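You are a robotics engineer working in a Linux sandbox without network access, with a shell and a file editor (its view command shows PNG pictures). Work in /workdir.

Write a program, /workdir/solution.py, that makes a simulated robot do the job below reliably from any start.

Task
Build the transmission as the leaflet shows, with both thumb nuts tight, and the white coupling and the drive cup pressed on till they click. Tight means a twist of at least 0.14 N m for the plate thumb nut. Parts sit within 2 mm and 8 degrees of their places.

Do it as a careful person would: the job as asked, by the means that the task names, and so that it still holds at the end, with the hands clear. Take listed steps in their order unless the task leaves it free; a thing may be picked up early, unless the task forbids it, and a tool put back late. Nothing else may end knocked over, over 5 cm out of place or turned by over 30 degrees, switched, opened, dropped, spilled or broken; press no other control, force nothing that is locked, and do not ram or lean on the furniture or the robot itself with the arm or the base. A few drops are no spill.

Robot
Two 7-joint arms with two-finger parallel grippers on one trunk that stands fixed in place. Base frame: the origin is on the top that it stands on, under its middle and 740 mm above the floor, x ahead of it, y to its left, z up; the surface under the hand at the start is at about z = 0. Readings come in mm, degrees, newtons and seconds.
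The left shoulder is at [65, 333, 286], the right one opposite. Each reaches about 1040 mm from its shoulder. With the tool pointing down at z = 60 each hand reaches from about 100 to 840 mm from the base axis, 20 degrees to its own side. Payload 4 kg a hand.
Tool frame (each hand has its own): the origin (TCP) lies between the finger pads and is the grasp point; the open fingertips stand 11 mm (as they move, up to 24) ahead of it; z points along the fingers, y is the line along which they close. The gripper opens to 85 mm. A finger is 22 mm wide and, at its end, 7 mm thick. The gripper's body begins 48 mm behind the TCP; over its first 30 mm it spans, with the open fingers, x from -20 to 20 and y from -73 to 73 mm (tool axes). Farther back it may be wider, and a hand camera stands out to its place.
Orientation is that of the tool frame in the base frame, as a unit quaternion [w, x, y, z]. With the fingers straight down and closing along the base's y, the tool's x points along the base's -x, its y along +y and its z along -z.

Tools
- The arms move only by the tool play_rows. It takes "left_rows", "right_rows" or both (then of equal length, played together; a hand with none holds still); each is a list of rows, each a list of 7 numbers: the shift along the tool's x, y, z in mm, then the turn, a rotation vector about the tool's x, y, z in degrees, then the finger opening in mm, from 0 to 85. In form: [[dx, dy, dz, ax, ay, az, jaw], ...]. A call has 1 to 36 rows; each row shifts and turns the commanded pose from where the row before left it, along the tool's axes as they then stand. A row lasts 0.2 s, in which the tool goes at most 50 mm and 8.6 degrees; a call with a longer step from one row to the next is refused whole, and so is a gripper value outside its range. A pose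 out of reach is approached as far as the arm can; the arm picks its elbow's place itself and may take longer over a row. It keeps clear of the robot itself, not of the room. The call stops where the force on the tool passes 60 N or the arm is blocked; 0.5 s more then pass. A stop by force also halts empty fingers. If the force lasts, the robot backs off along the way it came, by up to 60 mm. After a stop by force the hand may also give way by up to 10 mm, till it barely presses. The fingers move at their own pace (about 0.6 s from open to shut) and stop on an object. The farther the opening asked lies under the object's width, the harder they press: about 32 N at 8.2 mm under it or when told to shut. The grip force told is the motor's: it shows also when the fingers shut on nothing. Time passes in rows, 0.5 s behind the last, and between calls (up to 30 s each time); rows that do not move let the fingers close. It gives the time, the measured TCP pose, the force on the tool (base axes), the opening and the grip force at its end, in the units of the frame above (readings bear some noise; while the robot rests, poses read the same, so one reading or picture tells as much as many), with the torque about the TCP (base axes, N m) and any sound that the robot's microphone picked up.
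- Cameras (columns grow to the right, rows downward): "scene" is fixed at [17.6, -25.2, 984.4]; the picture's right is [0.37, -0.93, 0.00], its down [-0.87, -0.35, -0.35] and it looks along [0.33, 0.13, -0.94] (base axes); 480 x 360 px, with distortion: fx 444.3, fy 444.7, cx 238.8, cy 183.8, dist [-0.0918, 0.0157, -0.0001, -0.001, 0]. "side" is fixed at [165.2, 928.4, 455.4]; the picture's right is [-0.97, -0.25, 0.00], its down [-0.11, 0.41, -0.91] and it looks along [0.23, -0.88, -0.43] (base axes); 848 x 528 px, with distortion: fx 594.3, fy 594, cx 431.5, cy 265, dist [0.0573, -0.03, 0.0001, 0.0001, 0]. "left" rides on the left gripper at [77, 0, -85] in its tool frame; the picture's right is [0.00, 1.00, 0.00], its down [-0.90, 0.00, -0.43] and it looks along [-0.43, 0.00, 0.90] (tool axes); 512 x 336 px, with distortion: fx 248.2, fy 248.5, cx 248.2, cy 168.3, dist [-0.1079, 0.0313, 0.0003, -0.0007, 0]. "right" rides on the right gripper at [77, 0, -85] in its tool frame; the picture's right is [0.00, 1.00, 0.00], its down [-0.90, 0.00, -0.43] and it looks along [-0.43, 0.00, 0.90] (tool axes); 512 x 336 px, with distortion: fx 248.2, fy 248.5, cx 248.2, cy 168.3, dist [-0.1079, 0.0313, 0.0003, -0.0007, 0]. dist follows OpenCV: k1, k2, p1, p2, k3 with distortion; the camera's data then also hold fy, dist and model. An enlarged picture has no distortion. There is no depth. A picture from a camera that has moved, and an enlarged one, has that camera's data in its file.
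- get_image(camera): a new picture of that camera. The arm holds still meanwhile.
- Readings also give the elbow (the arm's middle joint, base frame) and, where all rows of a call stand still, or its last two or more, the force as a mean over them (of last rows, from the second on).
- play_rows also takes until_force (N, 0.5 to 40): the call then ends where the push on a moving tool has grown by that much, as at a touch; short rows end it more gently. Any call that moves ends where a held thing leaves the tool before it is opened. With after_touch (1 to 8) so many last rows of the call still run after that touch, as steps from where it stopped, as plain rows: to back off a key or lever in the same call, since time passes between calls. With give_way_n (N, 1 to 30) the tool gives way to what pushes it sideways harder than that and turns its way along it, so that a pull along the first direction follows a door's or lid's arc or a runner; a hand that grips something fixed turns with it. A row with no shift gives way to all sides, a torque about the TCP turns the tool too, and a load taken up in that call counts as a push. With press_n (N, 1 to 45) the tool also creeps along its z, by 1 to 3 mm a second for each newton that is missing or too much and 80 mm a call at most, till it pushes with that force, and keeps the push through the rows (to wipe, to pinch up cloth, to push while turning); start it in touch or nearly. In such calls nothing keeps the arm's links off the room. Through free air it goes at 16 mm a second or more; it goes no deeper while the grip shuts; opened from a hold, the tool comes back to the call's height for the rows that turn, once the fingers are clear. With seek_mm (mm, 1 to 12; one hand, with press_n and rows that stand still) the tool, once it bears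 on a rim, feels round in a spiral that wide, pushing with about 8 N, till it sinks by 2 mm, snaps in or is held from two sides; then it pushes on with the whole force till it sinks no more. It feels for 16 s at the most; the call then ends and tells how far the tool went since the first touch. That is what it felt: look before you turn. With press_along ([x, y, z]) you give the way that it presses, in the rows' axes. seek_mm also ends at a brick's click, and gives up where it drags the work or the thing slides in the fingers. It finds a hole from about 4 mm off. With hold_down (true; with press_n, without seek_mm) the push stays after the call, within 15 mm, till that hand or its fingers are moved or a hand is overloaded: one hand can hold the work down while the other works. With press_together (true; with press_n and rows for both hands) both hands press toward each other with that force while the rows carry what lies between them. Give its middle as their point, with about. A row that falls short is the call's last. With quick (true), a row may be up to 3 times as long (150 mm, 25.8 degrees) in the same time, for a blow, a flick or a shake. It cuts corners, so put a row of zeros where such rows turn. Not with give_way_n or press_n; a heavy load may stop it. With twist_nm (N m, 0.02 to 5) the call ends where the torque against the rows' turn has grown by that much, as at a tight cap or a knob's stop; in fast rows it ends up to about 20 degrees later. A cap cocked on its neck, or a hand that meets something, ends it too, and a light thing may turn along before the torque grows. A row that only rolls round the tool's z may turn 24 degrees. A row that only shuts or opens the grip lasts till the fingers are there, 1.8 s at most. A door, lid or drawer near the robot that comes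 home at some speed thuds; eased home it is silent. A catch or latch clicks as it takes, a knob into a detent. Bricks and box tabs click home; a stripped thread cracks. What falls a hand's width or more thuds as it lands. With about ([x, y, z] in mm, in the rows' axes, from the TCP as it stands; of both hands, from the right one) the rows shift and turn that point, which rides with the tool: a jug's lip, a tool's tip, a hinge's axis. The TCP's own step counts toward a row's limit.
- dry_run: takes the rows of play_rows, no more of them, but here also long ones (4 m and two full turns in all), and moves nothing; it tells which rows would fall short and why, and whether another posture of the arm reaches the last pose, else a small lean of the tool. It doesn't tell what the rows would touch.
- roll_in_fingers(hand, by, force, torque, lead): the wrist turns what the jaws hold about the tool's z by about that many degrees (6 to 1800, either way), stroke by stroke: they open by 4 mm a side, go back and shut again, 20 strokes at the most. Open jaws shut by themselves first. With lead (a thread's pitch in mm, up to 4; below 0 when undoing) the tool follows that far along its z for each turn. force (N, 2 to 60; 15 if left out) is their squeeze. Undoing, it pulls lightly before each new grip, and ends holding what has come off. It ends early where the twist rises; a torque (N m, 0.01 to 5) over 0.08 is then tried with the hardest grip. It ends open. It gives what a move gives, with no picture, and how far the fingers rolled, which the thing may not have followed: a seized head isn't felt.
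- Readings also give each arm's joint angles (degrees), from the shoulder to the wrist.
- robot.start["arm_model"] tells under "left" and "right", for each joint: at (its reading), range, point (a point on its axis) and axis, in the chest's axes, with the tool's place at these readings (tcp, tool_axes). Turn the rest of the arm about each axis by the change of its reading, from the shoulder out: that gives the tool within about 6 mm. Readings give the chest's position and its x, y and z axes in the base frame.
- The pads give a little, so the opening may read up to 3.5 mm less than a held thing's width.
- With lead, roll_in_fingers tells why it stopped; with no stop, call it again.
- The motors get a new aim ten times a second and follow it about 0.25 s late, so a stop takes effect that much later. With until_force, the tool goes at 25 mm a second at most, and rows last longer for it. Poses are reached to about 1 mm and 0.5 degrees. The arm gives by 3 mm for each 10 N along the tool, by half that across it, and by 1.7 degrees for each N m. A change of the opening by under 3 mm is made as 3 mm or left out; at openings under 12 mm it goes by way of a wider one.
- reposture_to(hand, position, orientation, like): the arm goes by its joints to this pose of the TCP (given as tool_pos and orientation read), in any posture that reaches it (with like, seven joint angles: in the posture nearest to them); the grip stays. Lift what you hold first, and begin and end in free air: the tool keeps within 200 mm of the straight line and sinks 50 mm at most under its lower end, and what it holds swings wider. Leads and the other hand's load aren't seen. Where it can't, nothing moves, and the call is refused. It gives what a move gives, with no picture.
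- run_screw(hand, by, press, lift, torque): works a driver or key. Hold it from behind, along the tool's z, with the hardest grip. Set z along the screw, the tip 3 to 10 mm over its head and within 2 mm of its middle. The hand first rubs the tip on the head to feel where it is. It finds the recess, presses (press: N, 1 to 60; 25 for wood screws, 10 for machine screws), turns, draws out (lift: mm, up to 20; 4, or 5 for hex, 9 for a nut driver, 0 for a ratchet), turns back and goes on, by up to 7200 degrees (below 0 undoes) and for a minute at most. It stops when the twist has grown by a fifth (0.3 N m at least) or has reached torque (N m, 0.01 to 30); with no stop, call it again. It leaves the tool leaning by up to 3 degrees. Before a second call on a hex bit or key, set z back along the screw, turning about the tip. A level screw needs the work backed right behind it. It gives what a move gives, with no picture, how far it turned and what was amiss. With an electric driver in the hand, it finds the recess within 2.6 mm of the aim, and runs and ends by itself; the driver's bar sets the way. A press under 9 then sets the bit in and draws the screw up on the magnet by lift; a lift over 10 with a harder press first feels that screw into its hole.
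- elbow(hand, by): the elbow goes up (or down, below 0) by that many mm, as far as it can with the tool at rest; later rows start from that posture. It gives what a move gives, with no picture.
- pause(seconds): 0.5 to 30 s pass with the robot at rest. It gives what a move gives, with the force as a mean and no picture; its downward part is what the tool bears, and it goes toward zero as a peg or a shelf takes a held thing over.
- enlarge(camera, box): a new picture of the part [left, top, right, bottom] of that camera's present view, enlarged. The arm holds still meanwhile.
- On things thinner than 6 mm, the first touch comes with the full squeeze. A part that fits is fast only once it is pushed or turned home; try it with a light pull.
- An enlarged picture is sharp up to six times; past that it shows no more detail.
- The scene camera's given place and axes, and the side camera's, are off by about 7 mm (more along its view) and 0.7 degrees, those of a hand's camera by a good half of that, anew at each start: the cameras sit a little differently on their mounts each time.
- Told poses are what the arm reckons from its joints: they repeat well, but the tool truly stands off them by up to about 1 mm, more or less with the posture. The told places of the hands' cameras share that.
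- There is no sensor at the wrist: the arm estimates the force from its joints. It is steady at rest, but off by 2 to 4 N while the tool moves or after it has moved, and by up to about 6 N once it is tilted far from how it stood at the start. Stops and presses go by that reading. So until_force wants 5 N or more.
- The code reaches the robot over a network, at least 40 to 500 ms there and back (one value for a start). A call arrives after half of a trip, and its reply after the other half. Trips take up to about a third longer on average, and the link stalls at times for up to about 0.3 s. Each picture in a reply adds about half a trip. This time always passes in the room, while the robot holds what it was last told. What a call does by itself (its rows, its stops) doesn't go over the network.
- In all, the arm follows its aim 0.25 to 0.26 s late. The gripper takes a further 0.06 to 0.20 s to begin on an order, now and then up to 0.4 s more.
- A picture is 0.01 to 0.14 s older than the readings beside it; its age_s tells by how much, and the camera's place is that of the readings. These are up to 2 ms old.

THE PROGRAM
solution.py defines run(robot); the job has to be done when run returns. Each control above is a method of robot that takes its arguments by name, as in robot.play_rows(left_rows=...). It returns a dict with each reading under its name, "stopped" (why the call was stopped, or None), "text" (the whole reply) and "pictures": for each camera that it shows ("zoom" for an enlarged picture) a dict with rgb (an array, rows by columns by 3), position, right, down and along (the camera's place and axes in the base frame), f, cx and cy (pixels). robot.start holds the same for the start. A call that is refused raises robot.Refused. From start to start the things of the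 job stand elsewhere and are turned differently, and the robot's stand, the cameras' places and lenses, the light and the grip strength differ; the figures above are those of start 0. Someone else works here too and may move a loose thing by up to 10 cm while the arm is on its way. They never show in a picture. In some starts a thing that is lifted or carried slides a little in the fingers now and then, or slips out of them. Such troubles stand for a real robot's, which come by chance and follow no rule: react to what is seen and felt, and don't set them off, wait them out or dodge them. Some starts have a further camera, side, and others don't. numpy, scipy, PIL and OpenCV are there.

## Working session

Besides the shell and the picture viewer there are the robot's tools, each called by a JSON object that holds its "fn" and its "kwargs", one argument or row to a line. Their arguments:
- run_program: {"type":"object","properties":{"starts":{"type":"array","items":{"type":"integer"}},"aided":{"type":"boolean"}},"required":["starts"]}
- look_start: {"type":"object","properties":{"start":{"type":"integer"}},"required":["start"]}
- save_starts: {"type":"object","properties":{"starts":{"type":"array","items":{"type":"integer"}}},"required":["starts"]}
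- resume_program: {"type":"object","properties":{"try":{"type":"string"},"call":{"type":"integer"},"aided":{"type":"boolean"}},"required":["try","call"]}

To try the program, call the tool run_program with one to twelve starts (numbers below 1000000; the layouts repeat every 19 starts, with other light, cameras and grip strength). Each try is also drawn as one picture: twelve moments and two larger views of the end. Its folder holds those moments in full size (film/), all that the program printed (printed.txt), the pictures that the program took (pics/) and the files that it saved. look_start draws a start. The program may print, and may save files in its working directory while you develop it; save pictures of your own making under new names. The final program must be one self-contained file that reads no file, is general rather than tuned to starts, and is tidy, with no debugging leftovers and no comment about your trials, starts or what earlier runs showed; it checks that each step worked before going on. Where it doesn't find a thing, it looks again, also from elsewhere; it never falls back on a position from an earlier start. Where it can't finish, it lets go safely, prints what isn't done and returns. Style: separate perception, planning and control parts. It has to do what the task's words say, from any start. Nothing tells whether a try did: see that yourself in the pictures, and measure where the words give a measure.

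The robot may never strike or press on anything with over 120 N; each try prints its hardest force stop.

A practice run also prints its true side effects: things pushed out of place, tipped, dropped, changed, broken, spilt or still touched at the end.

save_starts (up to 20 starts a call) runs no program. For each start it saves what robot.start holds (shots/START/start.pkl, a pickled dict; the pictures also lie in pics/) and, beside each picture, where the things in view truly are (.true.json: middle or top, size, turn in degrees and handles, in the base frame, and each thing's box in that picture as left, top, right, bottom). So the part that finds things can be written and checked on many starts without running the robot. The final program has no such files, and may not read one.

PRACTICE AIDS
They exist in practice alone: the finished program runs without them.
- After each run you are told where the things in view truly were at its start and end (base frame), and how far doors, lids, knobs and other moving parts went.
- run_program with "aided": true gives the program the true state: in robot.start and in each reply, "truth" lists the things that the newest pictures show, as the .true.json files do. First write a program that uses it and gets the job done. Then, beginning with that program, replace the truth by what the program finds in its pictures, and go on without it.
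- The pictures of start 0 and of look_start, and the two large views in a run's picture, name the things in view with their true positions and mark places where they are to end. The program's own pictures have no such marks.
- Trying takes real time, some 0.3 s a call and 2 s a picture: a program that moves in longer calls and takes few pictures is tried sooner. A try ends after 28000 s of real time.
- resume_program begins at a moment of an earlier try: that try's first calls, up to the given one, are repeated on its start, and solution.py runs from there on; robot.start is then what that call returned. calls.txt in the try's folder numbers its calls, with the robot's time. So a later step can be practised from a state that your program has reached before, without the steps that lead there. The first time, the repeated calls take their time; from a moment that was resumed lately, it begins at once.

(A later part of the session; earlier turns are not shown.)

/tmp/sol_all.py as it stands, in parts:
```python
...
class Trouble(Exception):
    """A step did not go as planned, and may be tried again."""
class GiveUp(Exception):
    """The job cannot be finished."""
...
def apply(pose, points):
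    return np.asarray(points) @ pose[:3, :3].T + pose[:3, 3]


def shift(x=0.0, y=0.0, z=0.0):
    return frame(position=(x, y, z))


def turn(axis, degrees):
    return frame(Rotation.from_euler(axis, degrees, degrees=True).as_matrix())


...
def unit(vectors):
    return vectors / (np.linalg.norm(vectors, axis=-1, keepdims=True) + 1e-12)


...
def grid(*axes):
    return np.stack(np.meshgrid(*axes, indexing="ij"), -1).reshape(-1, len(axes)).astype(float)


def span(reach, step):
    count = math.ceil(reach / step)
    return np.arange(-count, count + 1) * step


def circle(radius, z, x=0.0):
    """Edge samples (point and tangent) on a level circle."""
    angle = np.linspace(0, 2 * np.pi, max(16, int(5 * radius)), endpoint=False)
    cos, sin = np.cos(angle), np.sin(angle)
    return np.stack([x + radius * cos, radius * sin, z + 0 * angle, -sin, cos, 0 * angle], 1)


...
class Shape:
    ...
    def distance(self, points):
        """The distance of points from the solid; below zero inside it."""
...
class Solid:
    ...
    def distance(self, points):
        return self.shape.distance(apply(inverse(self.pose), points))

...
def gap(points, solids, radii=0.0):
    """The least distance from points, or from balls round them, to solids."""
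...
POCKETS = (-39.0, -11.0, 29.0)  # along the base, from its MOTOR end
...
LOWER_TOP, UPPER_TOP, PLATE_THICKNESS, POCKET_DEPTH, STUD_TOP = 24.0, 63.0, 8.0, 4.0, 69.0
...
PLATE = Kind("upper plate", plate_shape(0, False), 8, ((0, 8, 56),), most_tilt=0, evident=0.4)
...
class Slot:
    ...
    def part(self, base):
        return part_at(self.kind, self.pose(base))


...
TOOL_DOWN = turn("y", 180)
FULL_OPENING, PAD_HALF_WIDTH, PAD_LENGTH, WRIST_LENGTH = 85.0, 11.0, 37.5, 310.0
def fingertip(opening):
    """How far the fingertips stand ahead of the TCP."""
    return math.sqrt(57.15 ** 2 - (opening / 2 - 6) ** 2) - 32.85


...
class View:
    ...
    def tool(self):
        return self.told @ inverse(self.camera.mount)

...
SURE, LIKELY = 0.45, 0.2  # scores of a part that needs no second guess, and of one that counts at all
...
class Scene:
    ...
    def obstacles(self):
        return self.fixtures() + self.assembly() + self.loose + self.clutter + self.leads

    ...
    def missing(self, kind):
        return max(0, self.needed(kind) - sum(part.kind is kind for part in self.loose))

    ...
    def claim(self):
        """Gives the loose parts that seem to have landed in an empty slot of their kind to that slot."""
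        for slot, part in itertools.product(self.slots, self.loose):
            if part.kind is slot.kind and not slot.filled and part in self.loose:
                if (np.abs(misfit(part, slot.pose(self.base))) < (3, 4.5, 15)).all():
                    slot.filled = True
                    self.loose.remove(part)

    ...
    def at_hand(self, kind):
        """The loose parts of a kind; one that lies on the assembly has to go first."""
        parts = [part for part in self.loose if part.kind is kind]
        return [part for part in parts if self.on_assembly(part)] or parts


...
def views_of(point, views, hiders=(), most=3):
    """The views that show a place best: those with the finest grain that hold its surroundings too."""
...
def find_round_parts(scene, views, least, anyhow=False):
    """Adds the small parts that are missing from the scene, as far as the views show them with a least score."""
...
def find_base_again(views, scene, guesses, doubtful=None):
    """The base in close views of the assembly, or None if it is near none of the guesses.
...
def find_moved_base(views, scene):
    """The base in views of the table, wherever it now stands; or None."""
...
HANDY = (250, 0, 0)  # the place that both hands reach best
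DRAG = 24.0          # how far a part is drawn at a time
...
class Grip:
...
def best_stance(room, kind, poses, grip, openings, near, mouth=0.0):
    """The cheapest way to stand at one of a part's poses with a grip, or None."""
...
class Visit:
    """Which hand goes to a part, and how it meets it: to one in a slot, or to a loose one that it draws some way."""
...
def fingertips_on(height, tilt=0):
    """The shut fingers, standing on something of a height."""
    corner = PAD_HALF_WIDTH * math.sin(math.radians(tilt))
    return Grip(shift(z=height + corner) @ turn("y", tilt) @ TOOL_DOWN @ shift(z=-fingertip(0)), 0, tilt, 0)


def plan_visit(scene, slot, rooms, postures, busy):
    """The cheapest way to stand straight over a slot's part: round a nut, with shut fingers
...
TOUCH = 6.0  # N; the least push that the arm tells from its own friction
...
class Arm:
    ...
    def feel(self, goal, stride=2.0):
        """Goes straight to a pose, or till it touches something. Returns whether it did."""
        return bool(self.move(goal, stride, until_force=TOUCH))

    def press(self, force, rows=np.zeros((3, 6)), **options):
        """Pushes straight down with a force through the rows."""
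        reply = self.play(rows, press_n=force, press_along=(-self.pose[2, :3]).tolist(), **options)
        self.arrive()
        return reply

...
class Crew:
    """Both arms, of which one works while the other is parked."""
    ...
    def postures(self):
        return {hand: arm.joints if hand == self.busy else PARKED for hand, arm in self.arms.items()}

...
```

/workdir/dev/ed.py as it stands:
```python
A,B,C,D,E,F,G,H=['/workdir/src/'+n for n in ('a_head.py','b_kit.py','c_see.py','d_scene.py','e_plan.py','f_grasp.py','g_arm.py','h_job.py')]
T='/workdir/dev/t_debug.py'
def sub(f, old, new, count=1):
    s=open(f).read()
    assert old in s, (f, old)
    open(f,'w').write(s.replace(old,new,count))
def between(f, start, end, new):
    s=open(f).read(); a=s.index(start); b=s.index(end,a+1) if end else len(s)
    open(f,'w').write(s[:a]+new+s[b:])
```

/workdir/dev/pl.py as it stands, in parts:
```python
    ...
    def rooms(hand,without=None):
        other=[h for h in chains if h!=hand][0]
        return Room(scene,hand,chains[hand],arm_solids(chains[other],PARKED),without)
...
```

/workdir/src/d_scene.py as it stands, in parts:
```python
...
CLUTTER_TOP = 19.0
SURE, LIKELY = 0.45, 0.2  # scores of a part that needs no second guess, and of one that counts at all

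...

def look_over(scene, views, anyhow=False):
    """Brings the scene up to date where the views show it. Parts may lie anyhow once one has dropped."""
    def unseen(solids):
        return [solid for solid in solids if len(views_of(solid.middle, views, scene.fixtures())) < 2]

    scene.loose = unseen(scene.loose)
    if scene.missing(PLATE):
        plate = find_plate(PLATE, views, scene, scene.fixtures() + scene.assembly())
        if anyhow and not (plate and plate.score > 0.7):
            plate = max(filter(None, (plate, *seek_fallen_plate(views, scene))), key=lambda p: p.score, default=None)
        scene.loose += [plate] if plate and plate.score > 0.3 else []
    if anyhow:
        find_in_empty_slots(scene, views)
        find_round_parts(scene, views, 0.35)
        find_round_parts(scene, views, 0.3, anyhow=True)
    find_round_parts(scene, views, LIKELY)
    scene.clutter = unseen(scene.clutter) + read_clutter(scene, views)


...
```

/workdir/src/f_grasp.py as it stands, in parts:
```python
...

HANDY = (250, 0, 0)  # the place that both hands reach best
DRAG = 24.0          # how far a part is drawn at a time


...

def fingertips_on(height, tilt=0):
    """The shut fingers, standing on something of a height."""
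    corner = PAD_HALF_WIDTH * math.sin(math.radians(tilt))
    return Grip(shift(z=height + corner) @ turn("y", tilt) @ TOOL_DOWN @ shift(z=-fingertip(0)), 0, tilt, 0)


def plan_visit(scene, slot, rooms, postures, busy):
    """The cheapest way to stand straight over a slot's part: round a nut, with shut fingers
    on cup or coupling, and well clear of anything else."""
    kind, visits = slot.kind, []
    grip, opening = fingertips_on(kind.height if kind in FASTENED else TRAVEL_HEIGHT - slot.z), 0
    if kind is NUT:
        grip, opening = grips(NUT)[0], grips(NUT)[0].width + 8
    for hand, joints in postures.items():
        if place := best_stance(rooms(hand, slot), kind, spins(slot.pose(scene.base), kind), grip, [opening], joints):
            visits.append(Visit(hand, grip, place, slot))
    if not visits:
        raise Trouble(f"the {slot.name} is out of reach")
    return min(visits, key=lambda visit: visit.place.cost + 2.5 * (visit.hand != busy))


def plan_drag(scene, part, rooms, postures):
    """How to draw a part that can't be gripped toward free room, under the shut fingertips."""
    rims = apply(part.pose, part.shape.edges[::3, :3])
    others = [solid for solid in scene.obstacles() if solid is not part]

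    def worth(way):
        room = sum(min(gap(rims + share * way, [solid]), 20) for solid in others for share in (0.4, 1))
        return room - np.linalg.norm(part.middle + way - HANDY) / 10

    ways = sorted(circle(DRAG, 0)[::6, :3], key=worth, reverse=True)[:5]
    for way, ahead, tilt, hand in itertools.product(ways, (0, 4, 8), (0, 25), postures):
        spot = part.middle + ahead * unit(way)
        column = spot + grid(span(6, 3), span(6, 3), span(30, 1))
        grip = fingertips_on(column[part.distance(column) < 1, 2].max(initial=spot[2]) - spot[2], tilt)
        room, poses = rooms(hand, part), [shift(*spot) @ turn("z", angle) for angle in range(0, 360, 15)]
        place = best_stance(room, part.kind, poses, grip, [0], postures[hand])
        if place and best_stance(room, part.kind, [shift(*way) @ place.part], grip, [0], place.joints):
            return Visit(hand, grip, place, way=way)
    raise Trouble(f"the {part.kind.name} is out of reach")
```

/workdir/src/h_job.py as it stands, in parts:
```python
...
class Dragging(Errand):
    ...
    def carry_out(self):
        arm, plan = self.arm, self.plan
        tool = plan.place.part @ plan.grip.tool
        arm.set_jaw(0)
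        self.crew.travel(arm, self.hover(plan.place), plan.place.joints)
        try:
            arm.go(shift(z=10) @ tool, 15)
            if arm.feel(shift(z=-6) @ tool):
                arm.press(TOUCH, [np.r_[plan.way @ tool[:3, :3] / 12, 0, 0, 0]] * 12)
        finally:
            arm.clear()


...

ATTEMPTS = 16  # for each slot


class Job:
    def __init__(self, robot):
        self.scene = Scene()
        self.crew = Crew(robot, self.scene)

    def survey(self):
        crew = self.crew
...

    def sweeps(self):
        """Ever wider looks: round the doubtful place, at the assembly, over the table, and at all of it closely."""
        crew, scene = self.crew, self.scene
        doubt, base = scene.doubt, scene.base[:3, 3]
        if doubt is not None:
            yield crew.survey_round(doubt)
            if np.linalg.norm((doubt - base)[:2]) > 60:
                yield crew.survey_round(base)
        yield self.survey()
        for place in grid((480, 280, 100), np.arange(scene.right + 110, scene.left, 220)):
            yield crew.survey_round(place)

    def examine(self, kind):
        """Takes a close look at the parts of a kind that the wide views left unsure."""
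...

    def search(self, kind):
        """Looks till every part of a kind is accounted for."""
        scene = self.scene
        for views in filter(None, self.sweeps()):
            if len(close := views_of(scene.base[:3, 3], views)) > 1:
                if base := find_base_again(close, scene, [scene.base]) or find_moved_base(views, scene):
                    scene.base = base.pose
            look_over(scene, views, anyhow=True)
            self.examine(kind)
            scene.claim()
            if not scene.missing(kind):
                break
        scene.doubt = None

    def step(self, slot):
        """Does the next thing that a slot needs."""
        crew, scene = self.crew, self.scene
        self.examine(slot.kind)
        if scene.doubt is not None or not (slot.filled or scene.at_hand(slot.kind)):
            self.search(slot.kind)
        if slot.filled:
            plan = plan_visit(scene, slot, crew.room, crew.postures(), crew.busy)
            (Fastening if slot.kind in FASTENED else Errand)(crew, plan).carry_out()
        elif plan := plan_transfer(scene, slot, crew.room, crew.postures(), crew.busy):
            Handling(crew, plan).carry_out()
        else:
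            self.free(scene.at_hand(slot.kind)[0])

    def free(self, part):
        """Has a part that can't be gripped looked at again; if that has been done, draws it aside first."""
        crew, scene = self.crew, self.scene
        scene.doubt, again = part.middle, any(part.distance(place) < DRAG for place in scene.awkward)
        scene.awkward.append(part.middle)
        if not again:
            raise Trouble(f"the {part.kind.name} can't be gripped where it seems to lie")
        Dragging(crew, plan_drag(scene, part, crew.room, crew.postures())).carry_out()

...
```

View /tmp/a.png

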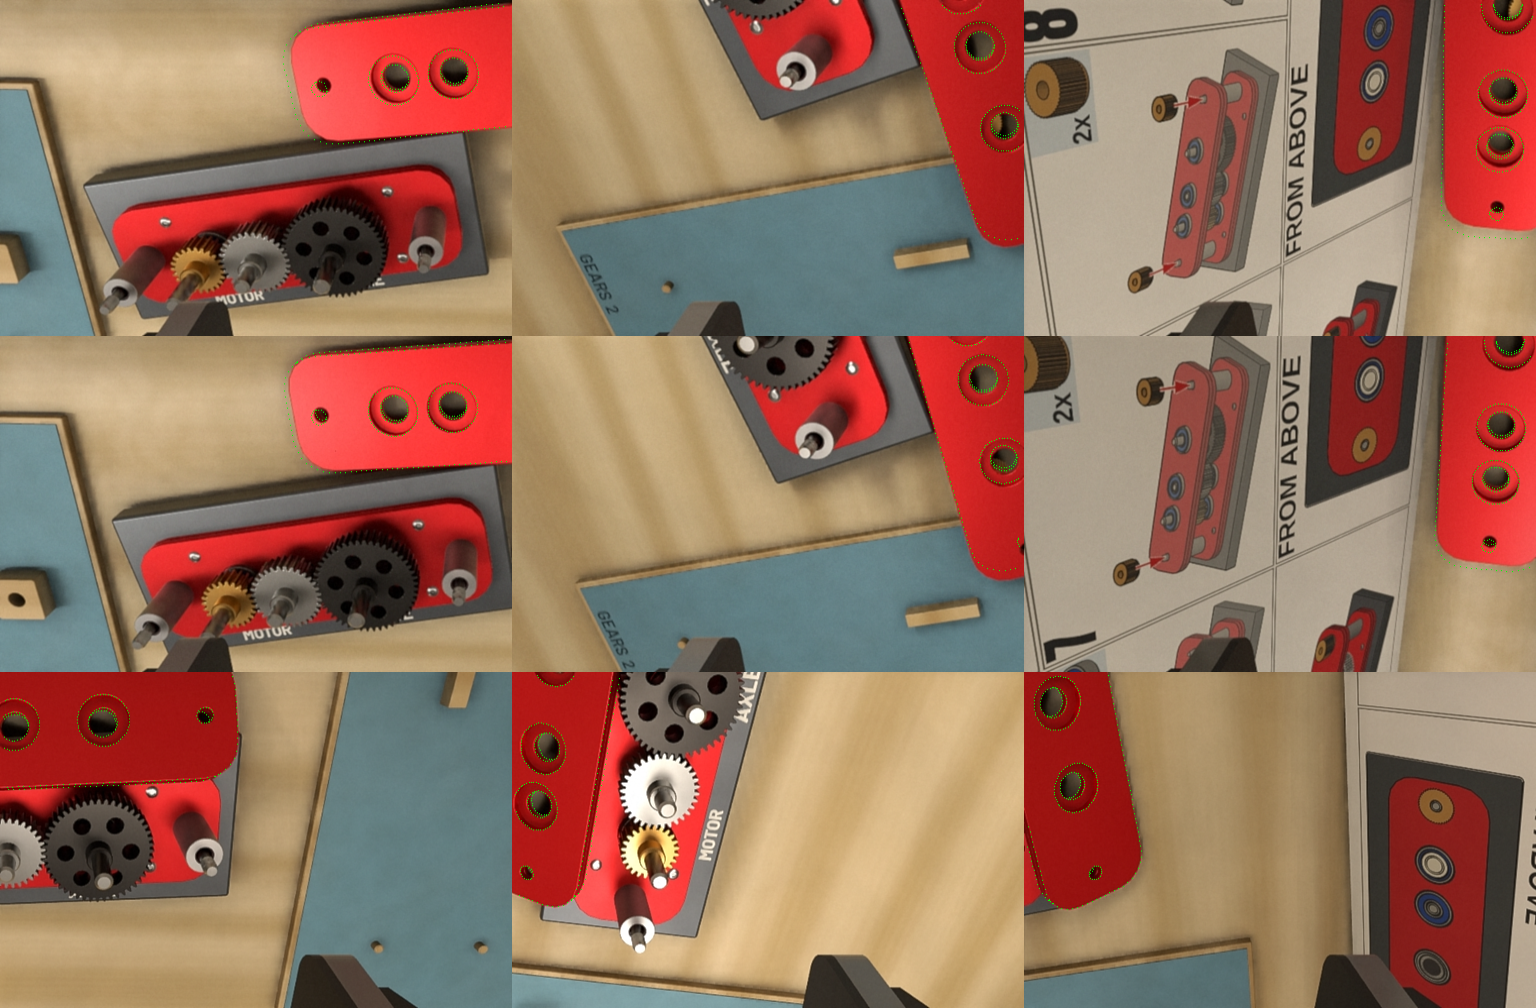

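```bash
cd /workdir/dev; python3 - <<'E'
from ed import *
sub(F,'''DRAG = 24.0          # how far a part is drawn at a time
''','''DRAGS = (24, 48, 80)  # how far a part may be drawn at a time
''')
sub(F,"HANDY = (250, 0, 0)  # the","HANDY = (250, 0, 0)   # the")
between(F,'def fingertips_on(','def plan_visit(','''def fingertips_on(height, tilt=0):
    """The shut fingers, standing on something of a height; with a tilt, on their lower corner."""
    corner = shift(PAD_HALF_WIDTH * np.sign(tilt), 0, -fingertip(0))
    return Grip(shift(z=height) @ turn("y", tilt) @ TOOL_DOWN @ corner, 0, tilt, 0)


''')
between(F,'def plan_drag(',None,'''def ways_out(scene, part):
    """The shifts that take a part into no other thing, in the order of the free room that they give it."""
    rims, found = apply(part.pose, part.shape.edges[::3, :3]), []
    others = [solid for solid in scene.obstacles() if solid is not part]
    limits = [min(gap(rims, [solid]), 2) - 2 for solid in others]
    for way in np.vstack([length * circle(1, 0)[:, :3] for length in DRAGS]):
        swept = np.vstack([rims + share * way for share in (0.2, 0.45, 0.7, 1)])
        if all(gap(swept, [solid]) > limit for solid, limit in zip(others, limits)):
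            room = sum(min(gap(rims + way, [solid]), solid.shape.size / 3) for solid in others)
            found.append((room - math.dist(part.middle + way, HANDY) / 10 - np.linalg.norm(way) / 8, way))
    return [way for _, way in sorted(found, key=lambda entry: -entry[0])]


def drag_holds(part, way):
    """The places at which fingertips can draw a part along, each with their tilt. A plate has pockets to hook into."""
    if part.kind is PLATE:
        pockets = apply(part.pose, grid(sorted(POCKETS, key=abs), [0], [PLATE_THICKNESS]))
        return list(itertools.product(pockets, (25, -25)))
    columns = [part.middle + ahead * unit(way) + grid(span(6, 3), span(6, 3), span(30, 1)) for ahead in (0, 4, 8)]
    tops = [(*column.mean(0)[:2], column[part.distance(column) < 1, 2].max(initial=0)) for column in columns]
    return list(itertools.product(tops, (0, 25)))


def plan_drag(scene, part, rooms, postures):
    """How to draw a part that can't be gripped toward free room, under the shut fingertips."""
    for way, hand in itertools.product(ways_out(scene, part)[:8], postures):
        room = rooms(hand, part)
        for spot, tilt in drag_holds(part, way):
            grip, poses = fingertips_on(0, tilt), [shift(*spot) @ turn("z", angle) for angle in range(0, 360, 15)]
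            place = best_stance(room, part.kind, poses, grip, [0], postures[hand])
            if place and best_stance(room, part.kind, [shift(*way) @ place.part], grip, [0], place.joints):
                return Visit(hand, grip, place, way=way)
    raise Trouble(f"the {part.kind.name} is out of reach")
''')
sub(H,'''            if arm.feel(shift(z=-6) @ tool):
                arm.press(TOUCH, [np.r_[plan.way @ tool[:3, :3] / 12, 0, 0, 0]] * 12)''','''            if arm.feel(shift(z=-9) @ tool):
                arm.press(TOUCH, [np.r_[plan.way @ tool[:3, :3] / 24, 0, 0, 0]] * 24)''')
sub(H,"any(part.distance(place) < DRAG for place","any(part.distance(place) < DRAGS[0] for place")
# search with a lenient second reading, and a cap
sub(D,'''def look_over(scene, views, anyhow=False):
    """Brings the scene up to date where the views show it. Parts may lie anyhow once one has dropped."""''',
'''def look_over(scene, views, anyhow=False):
    """Brings the scene up to date where the views show it. Parts may lie anyhow once one has dropped."""''')
between(H,'''    def search(self, kind):''','''    def step(self''','''    def accounted_for(self, kind):
        self.examine(kind)
        self.scene.claim()
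        return not self.scene.missing(kind)

    def search(self, kind):
        """Looks till every part of a kind is accounted for. After the nearest looks, faint likenesses count too."""
        scene, sweeps, unread = self.scene, filter(None, self.sweeps()), []
        scene.doubt = None
        for count, views in enumerate(sweeps):
            if len(close := views_of(scene.base[:3, 3], views)) > 1:
                if base := find_base_again(close, scene, [scene.base]) or find_moved_base(views, scene):
                    scene.base = base.pose
            look_over(scene, views, anyhow=True)
            unread.append(views)
            while not self.accounted_for(kind) and unread and count:
                find_round_parts(scene, unread.pop(0), FAINT, anyhow=True)
            if not scene.missing(kind):
                return
        self.vain_searches += 1
        if self.vain_searches == VAIN_SEARCHES and not scene.at_hand(kind):
            raise GiveUp(f"no {kind.name} is in sight")

''')
sub(H,'''    def sweeps(self):
        """Ever wider looks: round the doubtful place, at the assembly, over the table, and at all of it closely."""
        crew, scene = self.crew, self.scene
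        doubt, base = scene.doubt, scene.base[:3, 3]
''','''    def sweeps(self, doubt):
        """Ever wider looks: round a doubtful place, at the assembly, over the table, and at all of it closely."""
        crew, scene = self.crew, self.scene
        base = scene.base[:3, 3]
''')
sub(H,"filter(None, self.sweeps()), []","filter(None, self.sweeps(self.scene.doubt)), []")
sub(H,"ATTEMPTS = 16  # for each slot\n","ATTEMPTS = 16      # for each slot\nVAIN_SEARCHES = 2  # of the whole table, before a part is given up for lost\n")
sub(H,"        self.crew = Crew(robot, self.scene)\n","        self.crew = Crew(robot, self.scene)\n        self.vain_searches = 0\n")
E
sed -n '/def search/,/def step/p' ../src/h_job.py | head -5 >/dev/null; grep -n "upper motor bearing\|upper plate:" ../runs/020_start60/printed.txt | cut -c1-160 | head -8; n=$(grep -n "PLAN upper motor bearing" ../runs/020_start60/printed.txt | head -1 | cut -d: -f1); sed -n "$((n-12)),$((n+26))p" ../runs/020_start60/printed.txt | cut -c1-190
```

```text
119:upper plate: forced drop
123:upper plate: the upper plate can't be gripped where it seems to lie
133:upper plate: the upper plate has been moved
146:[605 t1377] PLAN upper motor bearing 71.7s right from [169.52 296.87  17.03] lean 0 tilt -15 w 22 open 38 cost 4.9 RELAY
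151:[624 t1444] PLAN upper motor bearing 0.7s right from [200.  120.    3.5] lean 0 tilt 0 w 22 open 38 cost 0.1 
176:upper motor bearing: the bearing is not in its place
177:[683 t1526] PLAN upper motor bearing 1.5s right from [299.9  161.03  66.3 ] lean 3 tilt 0 w 22 open 38 cost 0.2 
196:upper motor bearing: the bearing is not in its place
[576 t1326]   base d102 0.2s [302.65 122.01  -0.12] lean 0.1 hd -86.5 moved [-2.21 -0.45 -0.21] s0.71
[576 t1326]   over d103 8.6s 12 views; missing [] new upper plate [128. 144.   4.] L0 s0.57 T;
[576 t1326] PLAN upper plate 0.1s right from [128.05 143.99   3.71] lean 0 tilt 0 w 56 open 72 cost 2.1 
[581 t1343]   again upper plate d104 0.2s [128.14 143.3    0.39] lean 0.7 hd -88.2 moved [ 0.11 -0.73  0.68] s0.49 truth[upper plate d[-0.84  0.25  0.39] tilt180]
[584 t1346]   there True [128.02 143.37   0.6 ] 0.44/0.50 d105
[589 t1354]   hand d106 0.2s foot [-0.09  0.22 21.49] change [-0.1   0.22 -0.  ] [-0.05 -0.2  -0.13] s0.42
[593 t1360]   base d107 0.3s [302.72 122.01  -0.14] lean 0.1 hd -86.6 moved [ 0.07  0.   -0.03] s0.65
[597 t1363]   hand d108 0.2s foot [-0.05 -0.09 22.95] change [ 0.04 -0.3   1.47] [-0.02 -0.79  0.11] s0.49
[597 t1363]   seat d109 vs base [-0.01  0.02 -0.  ] alone [ 0.01 -0.02  0.  ]
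[599 t1370]   touch upper plate over -0.6 [-0.25  0.25] F [-0.4 -1.  -3.3]
[605 t1377]   base d110 0.3s [302.54 121.54  -1.57] lean 0.0 hd -86.5 moved [-0.18 -0.47 -1.43] s0.77
[605 t1377]   slot d111 0.1s upper plate misfit [0.98 1.27 0.68] s0.47 truth[upper plate d[-1.12  0.42 -0.3 ] tilt180]
[605 t1377] PLAN upper motor bearing 71.7s right from [169.52 296.87  17.03] lean 0 tilt -15 w 22 open 38 cost 4.9 RELAY
[610 t1419]   again bearing d112 0.1s [167.49 295.47  14.03] lean 0.1 hd -0.0 moved [-2.03 -1.4   0.5 ] s0.69 truth[sealed bearing d[-0.51  0.47 -0.47] tilt0]
[613 t1422]   there True [167.45 295.45  14.06] 0.73/0.73 d113
[618 t1430]   hand d114 0.1s foot [ 0.55  0.03 26.3 ] change [-0.42  0.03 -0.06] [-0.17 -0.04  0.09] s0.67
[620 t1434]   hand d115 0.1s foot [ 0.45  0.06 26.33] change [-0.1   0.02  0.03] [-0.17 -0.22  0.09] s0.69
[624 t1444] PLAN upper motor bearing 0.7s right from [200.  120.    3.5] lean 0 tilt 0 w 22 open 38 cost 0.1 
[629 t1450]   again bearing d116 0.1s [201.   120.06  -0.04] lean 0.0 hd 150.0 moved [ 1.01  0.06 -0.04] s0.61 truth[sealed bearing d[-0.99  0.06 -0.54] tilt0]
[632 t1454]   there True [200.98 120.08   0.09] 0.75/0.75 d117
[637 t1462]   hand d118 0.1s foot [-0.04  0.08 26.82] change [-0.07  0.08  0.02] [-0.03  0.31  0.  ] s0.80
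[641 t1466]   base d119 0.1s [303.04 122.58  -0.22] lean 0.0 hd -86.5 moved [0.5  1.03 1.35] s0.48
[645 t1469]   hand d120 0.1s foot [-0.02  0.1  26.85] change [0.02 0.02 0.02] [-0.03  0.12  0.  ] s0.78
[645 t1469]   seat d121 vs base [-0.02 -0.02 -0.01] alone [-0.03 -0.04  0.04]
[647 t1475]   touch bearing over 4.4 [-0.1   0.06] F [1.8 0.3 2. ]
[651 t1478]   hand d122 0.1s foot [-0.01  0.1  26.85] change [0.01 0.   0.01] [-0.02  0.16  0.  ] s0.78
[651 t1478]   seat d123 vs base [-0.04 -0.14  0.  ] alone [-0.02 -0.07  0.06]
[653 t1484]   touch bearing over 4.3 [0.2  0.01] F [0.8 0.6 0.3]
[657 t1487]   hand d124 0.1s foot [-0.01  0.09 26.86] change [ 0.   -0.01  0.  ] [-0.03  0.12  0.  ] s0.79
[657 t1487]   seat d125 vs base [-0.08  0.03  0.01] alone [-0.05 -0.02  0.03]
[659 t1493]   touch bearing over 4.4 [-0.1  -0.15] F [ 0.6 -0.1  0.2]
[663 t1496]   hand d126 0.1s foot [-0.02  0.11 26.86] change [-0.01  0.01  0.01] [-0.01 -0.01  0.  ] s0.79
[663 t1496]   seat d127 vs base [ 0.03 -0.   -0.05] alone [-0.36 -0.09 -0.03]
[665 t1502]   touch bearing over 4.5 [-0.37 -0.03] F [ 0.  -0.1  0.6]
[669 t1504]   hand d128 0.1s foot [-0.02  0.1  26.87] change [-0.   -0.    0.01] [-0.02  0.    0.  ] s0.78
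[669 t1504]   seat d129 vs base [ 0.04 -0.07 -0.04] alone [ 0.03 -0.13  0.1 ]
[671 t1510]   touch bearing over 4.4 [-0.14  0.34] F [0.9 0.7 0.3]
[675 t1513]   hand d130 0.1s foot [-0.01  0.11 26.88] change [0.01 0.01 0.01] [-0.01  0.02  0.  ] s0.79
[675 t1513]   seat d131 vs base [-0.03  0.06 -0.01] alone [-0.01  0.02  0.03]
```

```bash
cd /workdir/dev; python3 - <<'E'
from ed import *
sub(D,"SURE, LIKELY = 0.45, 0.2  # scores of a part that needs no second guess, and of one that counts at all",
"SURE, LIKELY = 0.45, 0.2  # scores of a part that needs no second guess, and of one that counts at all")
sub(H,"find_round_parts(scene, unread.pop(0), FAINT, anyhow=True)","find_round_parts(scene, unread.pop(0), LIKELY, anyhow=True)")
E
cat reg.py; export OMP_NUM_THREADS=1 OPENBLAS_NUM_THREADS=1; (python3 reg.py 017_start39 017_start41 017_start42 017_start43 017_start45 017_start46 020_start53 020_start54 020_start55 020_start56 > /tmp/r1.txt 2>&1 &) ; python3 reg.py 017_start47 017_start48 017_start49 017_start50 017_start51 017_start52 020_start57 020_start59 020_start63 > /tmp/r2.txt 2>&1; sleep 50; cat /tmp/r1.txt /tmp/r2.txt | cut -c1-260
```

```text
# regression of the first survey against the truth:  reg.py RUNPREFIX...
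from rp import *
import json
from multiprocessing import Pool
NAME={'sealed bearing':'bearing','pillar sleeve':'sleeve','plate thumb nut':'thumb nut'}
def truth(lay):
    T={}
    for f in glob.glob(f'/workdir/shots/{lay}/pics/*.true.json'):
        d=json.load(open(f))
        for t in (d if isinstance(d,list) else d.get('things',d)):
            if 'centre' in t: T[(t['name'],tuple(t['centre']))]=t
    return list(T.values())
def one(d):
    f=sorted(glob.glob(d+'/d00*_over.pkl'))
    if not f: return ''
    views,(scene,*_)=load(f[0]); lay=int(d.split('start')[-1])%19; T=truth(lay)
    t0=time.process_time(); look_over(scene,views); out=[]; low=[]
    for p in scene.loose:
        near=[t for t in T if np.linalg.norm(np.array(t['centre'])-p.middle)<7]
        ok=near and (p.kind.name.split()[0] in NAME.get(near[0]['name'],near[0]['name'])) or p.kind is CUP and not near
        if not ok: out.append('FALSE '+pp(p))
        elif p.score<0.42 or lean(p.pose)>10: low.append(f'{p.kind.name[:9]} {p.score:.2f}'+'L'*(lean(p.pose)>10))
    return f"{d.split('/')[-1]} lay{lay} {time.process_time()-t0:.0f}s miss {[k.name for k in (*ROUND_KINDS,PLATE) if scene.missing(k)]} {out} low: {', '.join(low)}"
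if __name__=='__main__':
    ds=[d for a in sys.argv[1:] for d in sorted(glob.glob(f'/workdir/runs/{a}*'))]
    with Pool(2) as p:
        for r in p.imap(one,ds): print(r,flush=True)
017_start39 lay1 35s miss [] [] low: sleeve 0.47L, large gea 0.34
017_start41 lay3 22s miss [] [] low: coupling 0.41, sleeve 0.40L
017_start42 lay4 19s miss [] [] low: coupling 0.41
Traceback (most recent call last):
  File "/workdir/dev/reg.py", line 2, in <module>
    from rp import *
  File "/workdir/dev/rp.py", line 10, in <module>
    np.set_printoptions(precision=2,suppress=True,linewidth=180)
    ^^
NameError: name 'np' is not defined
```

```bash
cd /workdir; ls; wc -l src/*.py; cat /tmp/r1.txt | tail -30; ps aux | grep python | head
```

```text
dev
pics
runs
shots
solution.py
src
start0
   219 src/a_head.py
   195 src/b_kit.py
   326 src/c_see.py
   563 src/d_scene.py
    53 src/e_plan.py
   426 src/f_grasp.py
   241 src/g_arm.py
   422 src/h_job.py
  2445 total
017_start39 lay1 35s miss [] [] low: sleeve 0.47L, large gea 0.34
017_start41 lay3 22s miss [] [] low: coupling 0.41, sleeve 0.40L
017_start42 lay4 19s miss [] [] low: coupling 0.41
017_start43 lay5 36s miss [] [] low: small gea 0.55L
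017_start45 lay7 26s miss [] [] low: coupling 0.39
agent     7221  0.0  0.0   4320  2648 ?        S    13:15   0:00 grep python
```

```bash
cd /workdir; cat dev/mk.py; cat dev/t_debug.py; python3 dev/mk.py; wc solution.py; grep -n "RATE\|forced" solution.py | head
```

```text
import sys, glob, zlib, base64
src='\n\n'.join(open(f).read().strip('\n')+'\n' for f in sorted(glob.glob('/workdir/src/*.py')))
if len(sys.argv)>1 and sys.argv[1]=='final': open('/workdir/solution.py','w').write(src); sys.exit()
st=''; extra=''
for a in sys.argv[1:]:
    if a.endswith('.pkl'): st=base64.b64encode(zlib.compress(open(a,'rb').read())).decode()
    elif a.endswith('.py'): extra+=open(a).read()
open('/workdir/solution.py','w').write(src+f'\nSTATE={st!r}\n'+open('/workdir/dev/t_debug.py').read()+extra)

# ---- development harness ----
import pickle, time, sys, os, base64, zlib
np.set_printoptions(precision=2, suppress=True, linewidth=200)
DBG = dict(n=0, calls=0, link=None, log=[])
def _t(): return DBG['link'].readings.get('t', 0) if DBG['link'] else 0
def say(*a): print(f'[{DBG["calls"]} t{_t():.0f}]', *a, flush=True)
def _p(T): return f'{T[:3,3]} lean {lean(T):.1f} hd {heading(T):.1f}'
_call = Link.call
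def call(self, control, **a):
    DBG['link'] = self; DBG['calls'] += 1
    try: r = _call(self, control, **a)
    except Trouble as e:
        say('REFUSED', e); raise
    h = a.get('hand') or a.get('camera') or ('left' if 'left_rows' in a else 'right')
    if r.get('heard') or (r.get('stopped') and 'until_force' not in a) or control == 'roll_in_fingers': say('  ..', control, r.get('fingers rolled', ''), r.get('heard') or '', str(r.get('stopped'))[:90])
    if control != 'enlarge':
        o = {k: v for k, v in a.items() if k not in ('left_rows', 'right_rows', 'hand', 'like', 'orientation', 'position', 'press_along')}
        rows = a.get(h + '_rows')
        extra = {k: v for k, v in r.items() if not k.startswith(('left', 'right', 'chest')) and k not in ('t', 'text', 'pictures', 'truth', 'arm_model') and v is not None}
        DBG['log'].append(f"{DBG['calls']} t{_t():.1f} {control} {h} {np.sum(rows,0)[:6] if rows else ''} {rows[0][6] if rows else ''} {o} -> {np.array(r[h+'_tool_pos'])} F{np.array(r[h+'_ft_force'])} M{np.array(r[h+'_ft_torque'])} w{r[h+'_grip_width']} {extra}")
    return r
Link.call = call
def _tr(name, p):
    T = DBG['link'].readings.get('truth') or []
    c = [t for t in T if 'centre' in t and np.linalg.norm(np.array(t['centre']) - p) < 12]
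    return ' '.join(f"truth[{t['name']} d{p - np.array(t['centre'])} tilt{t.get('tilt')}]" for t in c)
def _keep(v): return dict(mount=v.camera.mount, jpg=cv2.imencode('.png', v.rgb)[1], f=v.focal, centre=v.centre, told=v.told, corr=v.camera.correction, wood=v.camera.wood, blockers=v.blockers)
def _save(tag, views, items, args=None):
    DBG['n'] += 1; ims = []
    for v in views[:4]:
        im = v.rgb.copy()
        for sh, pose, col, hid in items:
            if pose is None: continue
            p, _, _ = v.outline(sh, pose, hid)
            for x, y in v.project(p): im[int(round(y)), int(round(x))] = col
        ims.append(cv2.resize(im, (512, 336)))
    cv2.imwrite(f'd{DBG["n"]:03d}_{tag}.jpg', np.hstack(ims)[..., ::-1], [cv2.IMWRITE_JPEG_QUALITY, 92])
    if args is not None: pickle.dump(dict(views=[_keep(v) for v in views], args=args), open(f'd{DBG["n"]:03d}_{tag}.pkl', 'wb'))
    return f'd{DBG["n"]:03d}'
def _plain(o):
    if isinstance(o, Part): return ('part', o.kind.name, o.pose, o.score)
    if isinstance(o, Solid): return ('solid', o.shape.boxes, o.shape.cylinders, o.pose)
    if isinstance(o, Scene): return ('scene', {k: _plain(v) for k, v in o.__dict__.items()})
    if isinstance(o, Slot): return ('slot', o.name, {k: v for k, v in o.__dict__.items() if k not in ('kind', 'host')})
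    if isinstance(o, Kind): return ('kind', o.name)
    if isinstance(o, View): return ('view', _keep(o))
    if isinstance(o, list): return [_plain(x) for x in o]
    return o
def _unplain(o):
    K = {k.name: k for k in (*ROUND_KINDS, PLATE, BASE)}
    if isinstance(o, list): return [_unplain(x) for x in o]
    if not (isinstance(o, tuple) and isinstance(o[0], str)): return o
    if o[0] == 'part': return part_at(K[o[1]], o[2], o[3])
    if o[0] == 'solid': return Solid(Shape(boxes=o[1], cylinders=o[2]), o[3])
    if o[0] == 'scene': return Scene(**{k: _unplain(v) for k, v in o[1].items()})
    if o[0] == 'slot':
        s = [s for s in leaflet_steps() if s.name == o[1]][0]
        for k in o[2]:
            if k not in ('x', 'z', 'mouth'): setattr(s, k, o[2][k])
        return s
    if o[0] == 'kind': return K[o[1]]
    return o
_keep0 = _keep
def _keep(v): d = _keep0(v); d['blockers'] = _plain(list(d['blockers'])); return d
_seat = find_seat
def found_quiet(): return sys._getframe(3).f_code.co_name == 'find_in_empty_slots'
G, M = (0, 255, 0), (255, 0, 255)
def wrap(name):
    def deco(after):
        f = globals()[name]
        def g(*a, **k):
            t0 = time.process_time(); before = _plain([x for x in a if not (isinstance(x, list) and x and isinstance(x[0], View)) and not callable(x) and not isinstance(x, Camera)])
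            r = f(*a, **k); after(r, before, f'{time.process_time()-t0:.1f}s', *a); return r
        globals()[name] = g
    return deco
@wrap('find_again')
def _(r, b, dt, part, views, scene):
    say('  again', part.kind.name, _save('again', views, [(part.shape, r and r.pose, G, ())], b), dt, r and f'{_p(r.pose)} moved {r.middle - part.middle} s{r.score:.2f} {_tr(0, r.middle)}')
@wrap('find_base_again')
def _(r, b, dt, views, scene, *more):
    say('  base', _save('base', views, [(BASE.shape, r and r.pose, G, ())], b), dt, r and f'{_p(r.pose)} moved {(r.pose - scene.base)[:3,3]} s{r.score:.2f}')
@wrap('find_seat')
def _(r, b, dt, slot, views, scene):
    if len(views) > 2: say('  seat', _save('seat', views[-1:], [(BASE.shape, r @ inverse(slot.pose(np.eye(4))), G, ())], b), 'vs base', (r - slot.pose(scene.base))[:3, 3], 'alone', (_seat(slot, views[-1:], scene) - r)[:3, 3])
@wrap('find_in_hand')
def _(r, b, dt, kind, expected, tool, views, *more):
    d = inverse(tool) @ r.pose; e = inverse(tool) @ expected
    say('  hand', _save('hand', views, [(kind.shape, expected, M, ()), (kind.shape, r.pose, G, ())], b), dt, 'foot', d[:3, 3], 'change', (d - e)[:3, 3], untwist(d @ inverse(e))[3:], f's{r.score:.2f}')
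@wrap('find_in_slot')
def _(r, b, dt, slot, views, scene):
    if found_quiet(): return
    say('  slot', _save('slot', views, [(slot.kind.shape, r.pose, G, ())], b), dt, slot.kind.name, 'misfit', np.array(misfit(r, slot.pose(scene.base))), f's{r.score:.2f} {_tr(0, r.middle)}')
@wrap('plan_transfer')
def _(r, b, dt, scene, slot, *more):
    if r is None: return say('NO PLAN', slot.name, dt)
    say('PLAN', slot.name, dt, r.hand, 'from', r.part.middle, f'lean {lean(r.part.pose):.0f} tilt {r.grip.tilt} w {r.grip.width} open {r.pick.opening} cost {r.cost:.1f}', '' if r.slot else 'RELAY')
@wrap('calibrate')
def _(r, b, dt, camera, views, *more):
    say('  cal', _save('cal', views, [(BASE.shape, r, G, ())]), len(views), _p(r), untwist(camera.correction), 'mount', camera.mount[:3,3], 'bias', camera.bias)
@wrap('still_there')
def _(r, b, dt, part, views, last, hiders):
    say('  there', r, f'{part.pose[:3,3]} {agreement(part.shape, part.pose, [last], hiders):.2f}/{agreement(part.shape, part.pose, views, hiders):.2f}', _save('there', [last], [(part.shape, part.pose, G, ())], b))
@wrap('plan_drag')
def _(r, b, dt, scene, part, *more):
    say('DRAG', part.kind.name, dt, r.hand, part.middle, r.way, r.grip.tilt)
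@wrap('plan_visit')
def _(r, b, dt, scene, slot, *more):
    say('VISIT', slot.name, dt, r.hand)
@wrap('look_over')
def _(r, b, dt, scene, views, *more):
    DBG['n'] += 1
    old = [x[2][:3, 3] for x in b[0][1]['loose']]
    new = [p for p in scene.loose if all(np.linalg.norm(p.pose[:3, 3] - o) > 4 for o in old)]
    say('  over', f'd{DBG["n"]:03d}', dt, len(views), 'views; missing', [k.name for k in (*ROUND_KINDS, PLATE) if scene.missing(k)], 'new', ' '.join(f"{p.kind.name} {p.middle.round()} L{lean(p.pose):.0f} s{p.score:.2f} {'T' if _tr(0, p.middle) else ''};" for p in new))
    pickle.dump(dict(views=[_keep(v) for v in views], args=b), open(f'd{DBG["n"]:03d}_over.pkl', 'wb'))
_over = Handling.over
def over(self, seat):
    r = _over(self, seat)
    if DBG.get('lastover') != DBG['calls']: say('  touch', self.kind.name, f'over {r:.1f}', (self.arm.pose @ self.arm.load.pose - seat)[:2, 3], 'F', self.arm.reading('ft_force'))
    DBG['lastover'] = DBG['calls']
    return r
Handling.over = over
_step = Job.step
def step(self, slot):
    c = self.crew
    st = dict(scene=_plain(self.scene), busy=c.busy, calls=DBG['calls'], start={k: v for k, v in DBG['start'].items() if k in ('arm_model', 'chest position')},
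              arms={h: dict(corr=a.camera.correction, wood=a.camera.wood, pairs=a.camera.pairs, lens={k: v for k, v in a.camera.lens.items() if k != 'rgb'}, jaw=a.jaw) for h, a in c.arms.items()})
    pickle.dump(st, open(f'state{DBG["calls"]:04d}.pkl', 'wb'))
    try: return _step(self, slot)
    except Trouble as e:
        DBG.setdefault('troubles', []).append(f'{DBG["calls"]}:{slot.name}:{str(e)[:70]}'); raise
Job.step = step
_run = run
def run(robot):
    try:
        DBG['start'] = robot.start
        if STATE:
            st = pickle.loads(zlib.decompress(base64.b64decode(STATE))); DBG['calls'] = st['calls']
            robot.start.update(st['start'])
            robot.start['pictures'] = {h: dict(a['lens'], rgb=np.zeros((336, 512, 3), np.uint8)) for h, a in st['arms'].items()}
            job = Job(robot); job.scene.__dict__.update(_unplain(st['scene']).__dict__); job.crew.busy = st['busy']; DBG['link'] = job.crew.link
            for h, a in job.crew.arms.items():
                d = st['arms'][h]; a.camera.correction, a.camera.wood, a.camera.pairs, a.jaw = d['corr'], d['wood'], d['pairs'][:-1], d['jaw']
                T, C = d['pairs'][-1]; a.camera.learn(dict(right=C[:3,0], down=C[:3,1], along=C[:3,2], position=C[:3,3]), T); a.arrive()
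            try: job.build()
            except (Trouble, GiveUp) as e: print('Giving up', e)
            job.finish()
        else: _run(robot)
    finally:
        print(' ' * 2500); print('TROUBLES', len(DBG.get('troubles', [])), DBG.get('troubles', [])[:8], f'cpu {time.process_time():.0f}')
        open('log.txt', 'w').write('\n'.join(DBG['log']) + '\n')
  2605  15529 128634 solution.py
```

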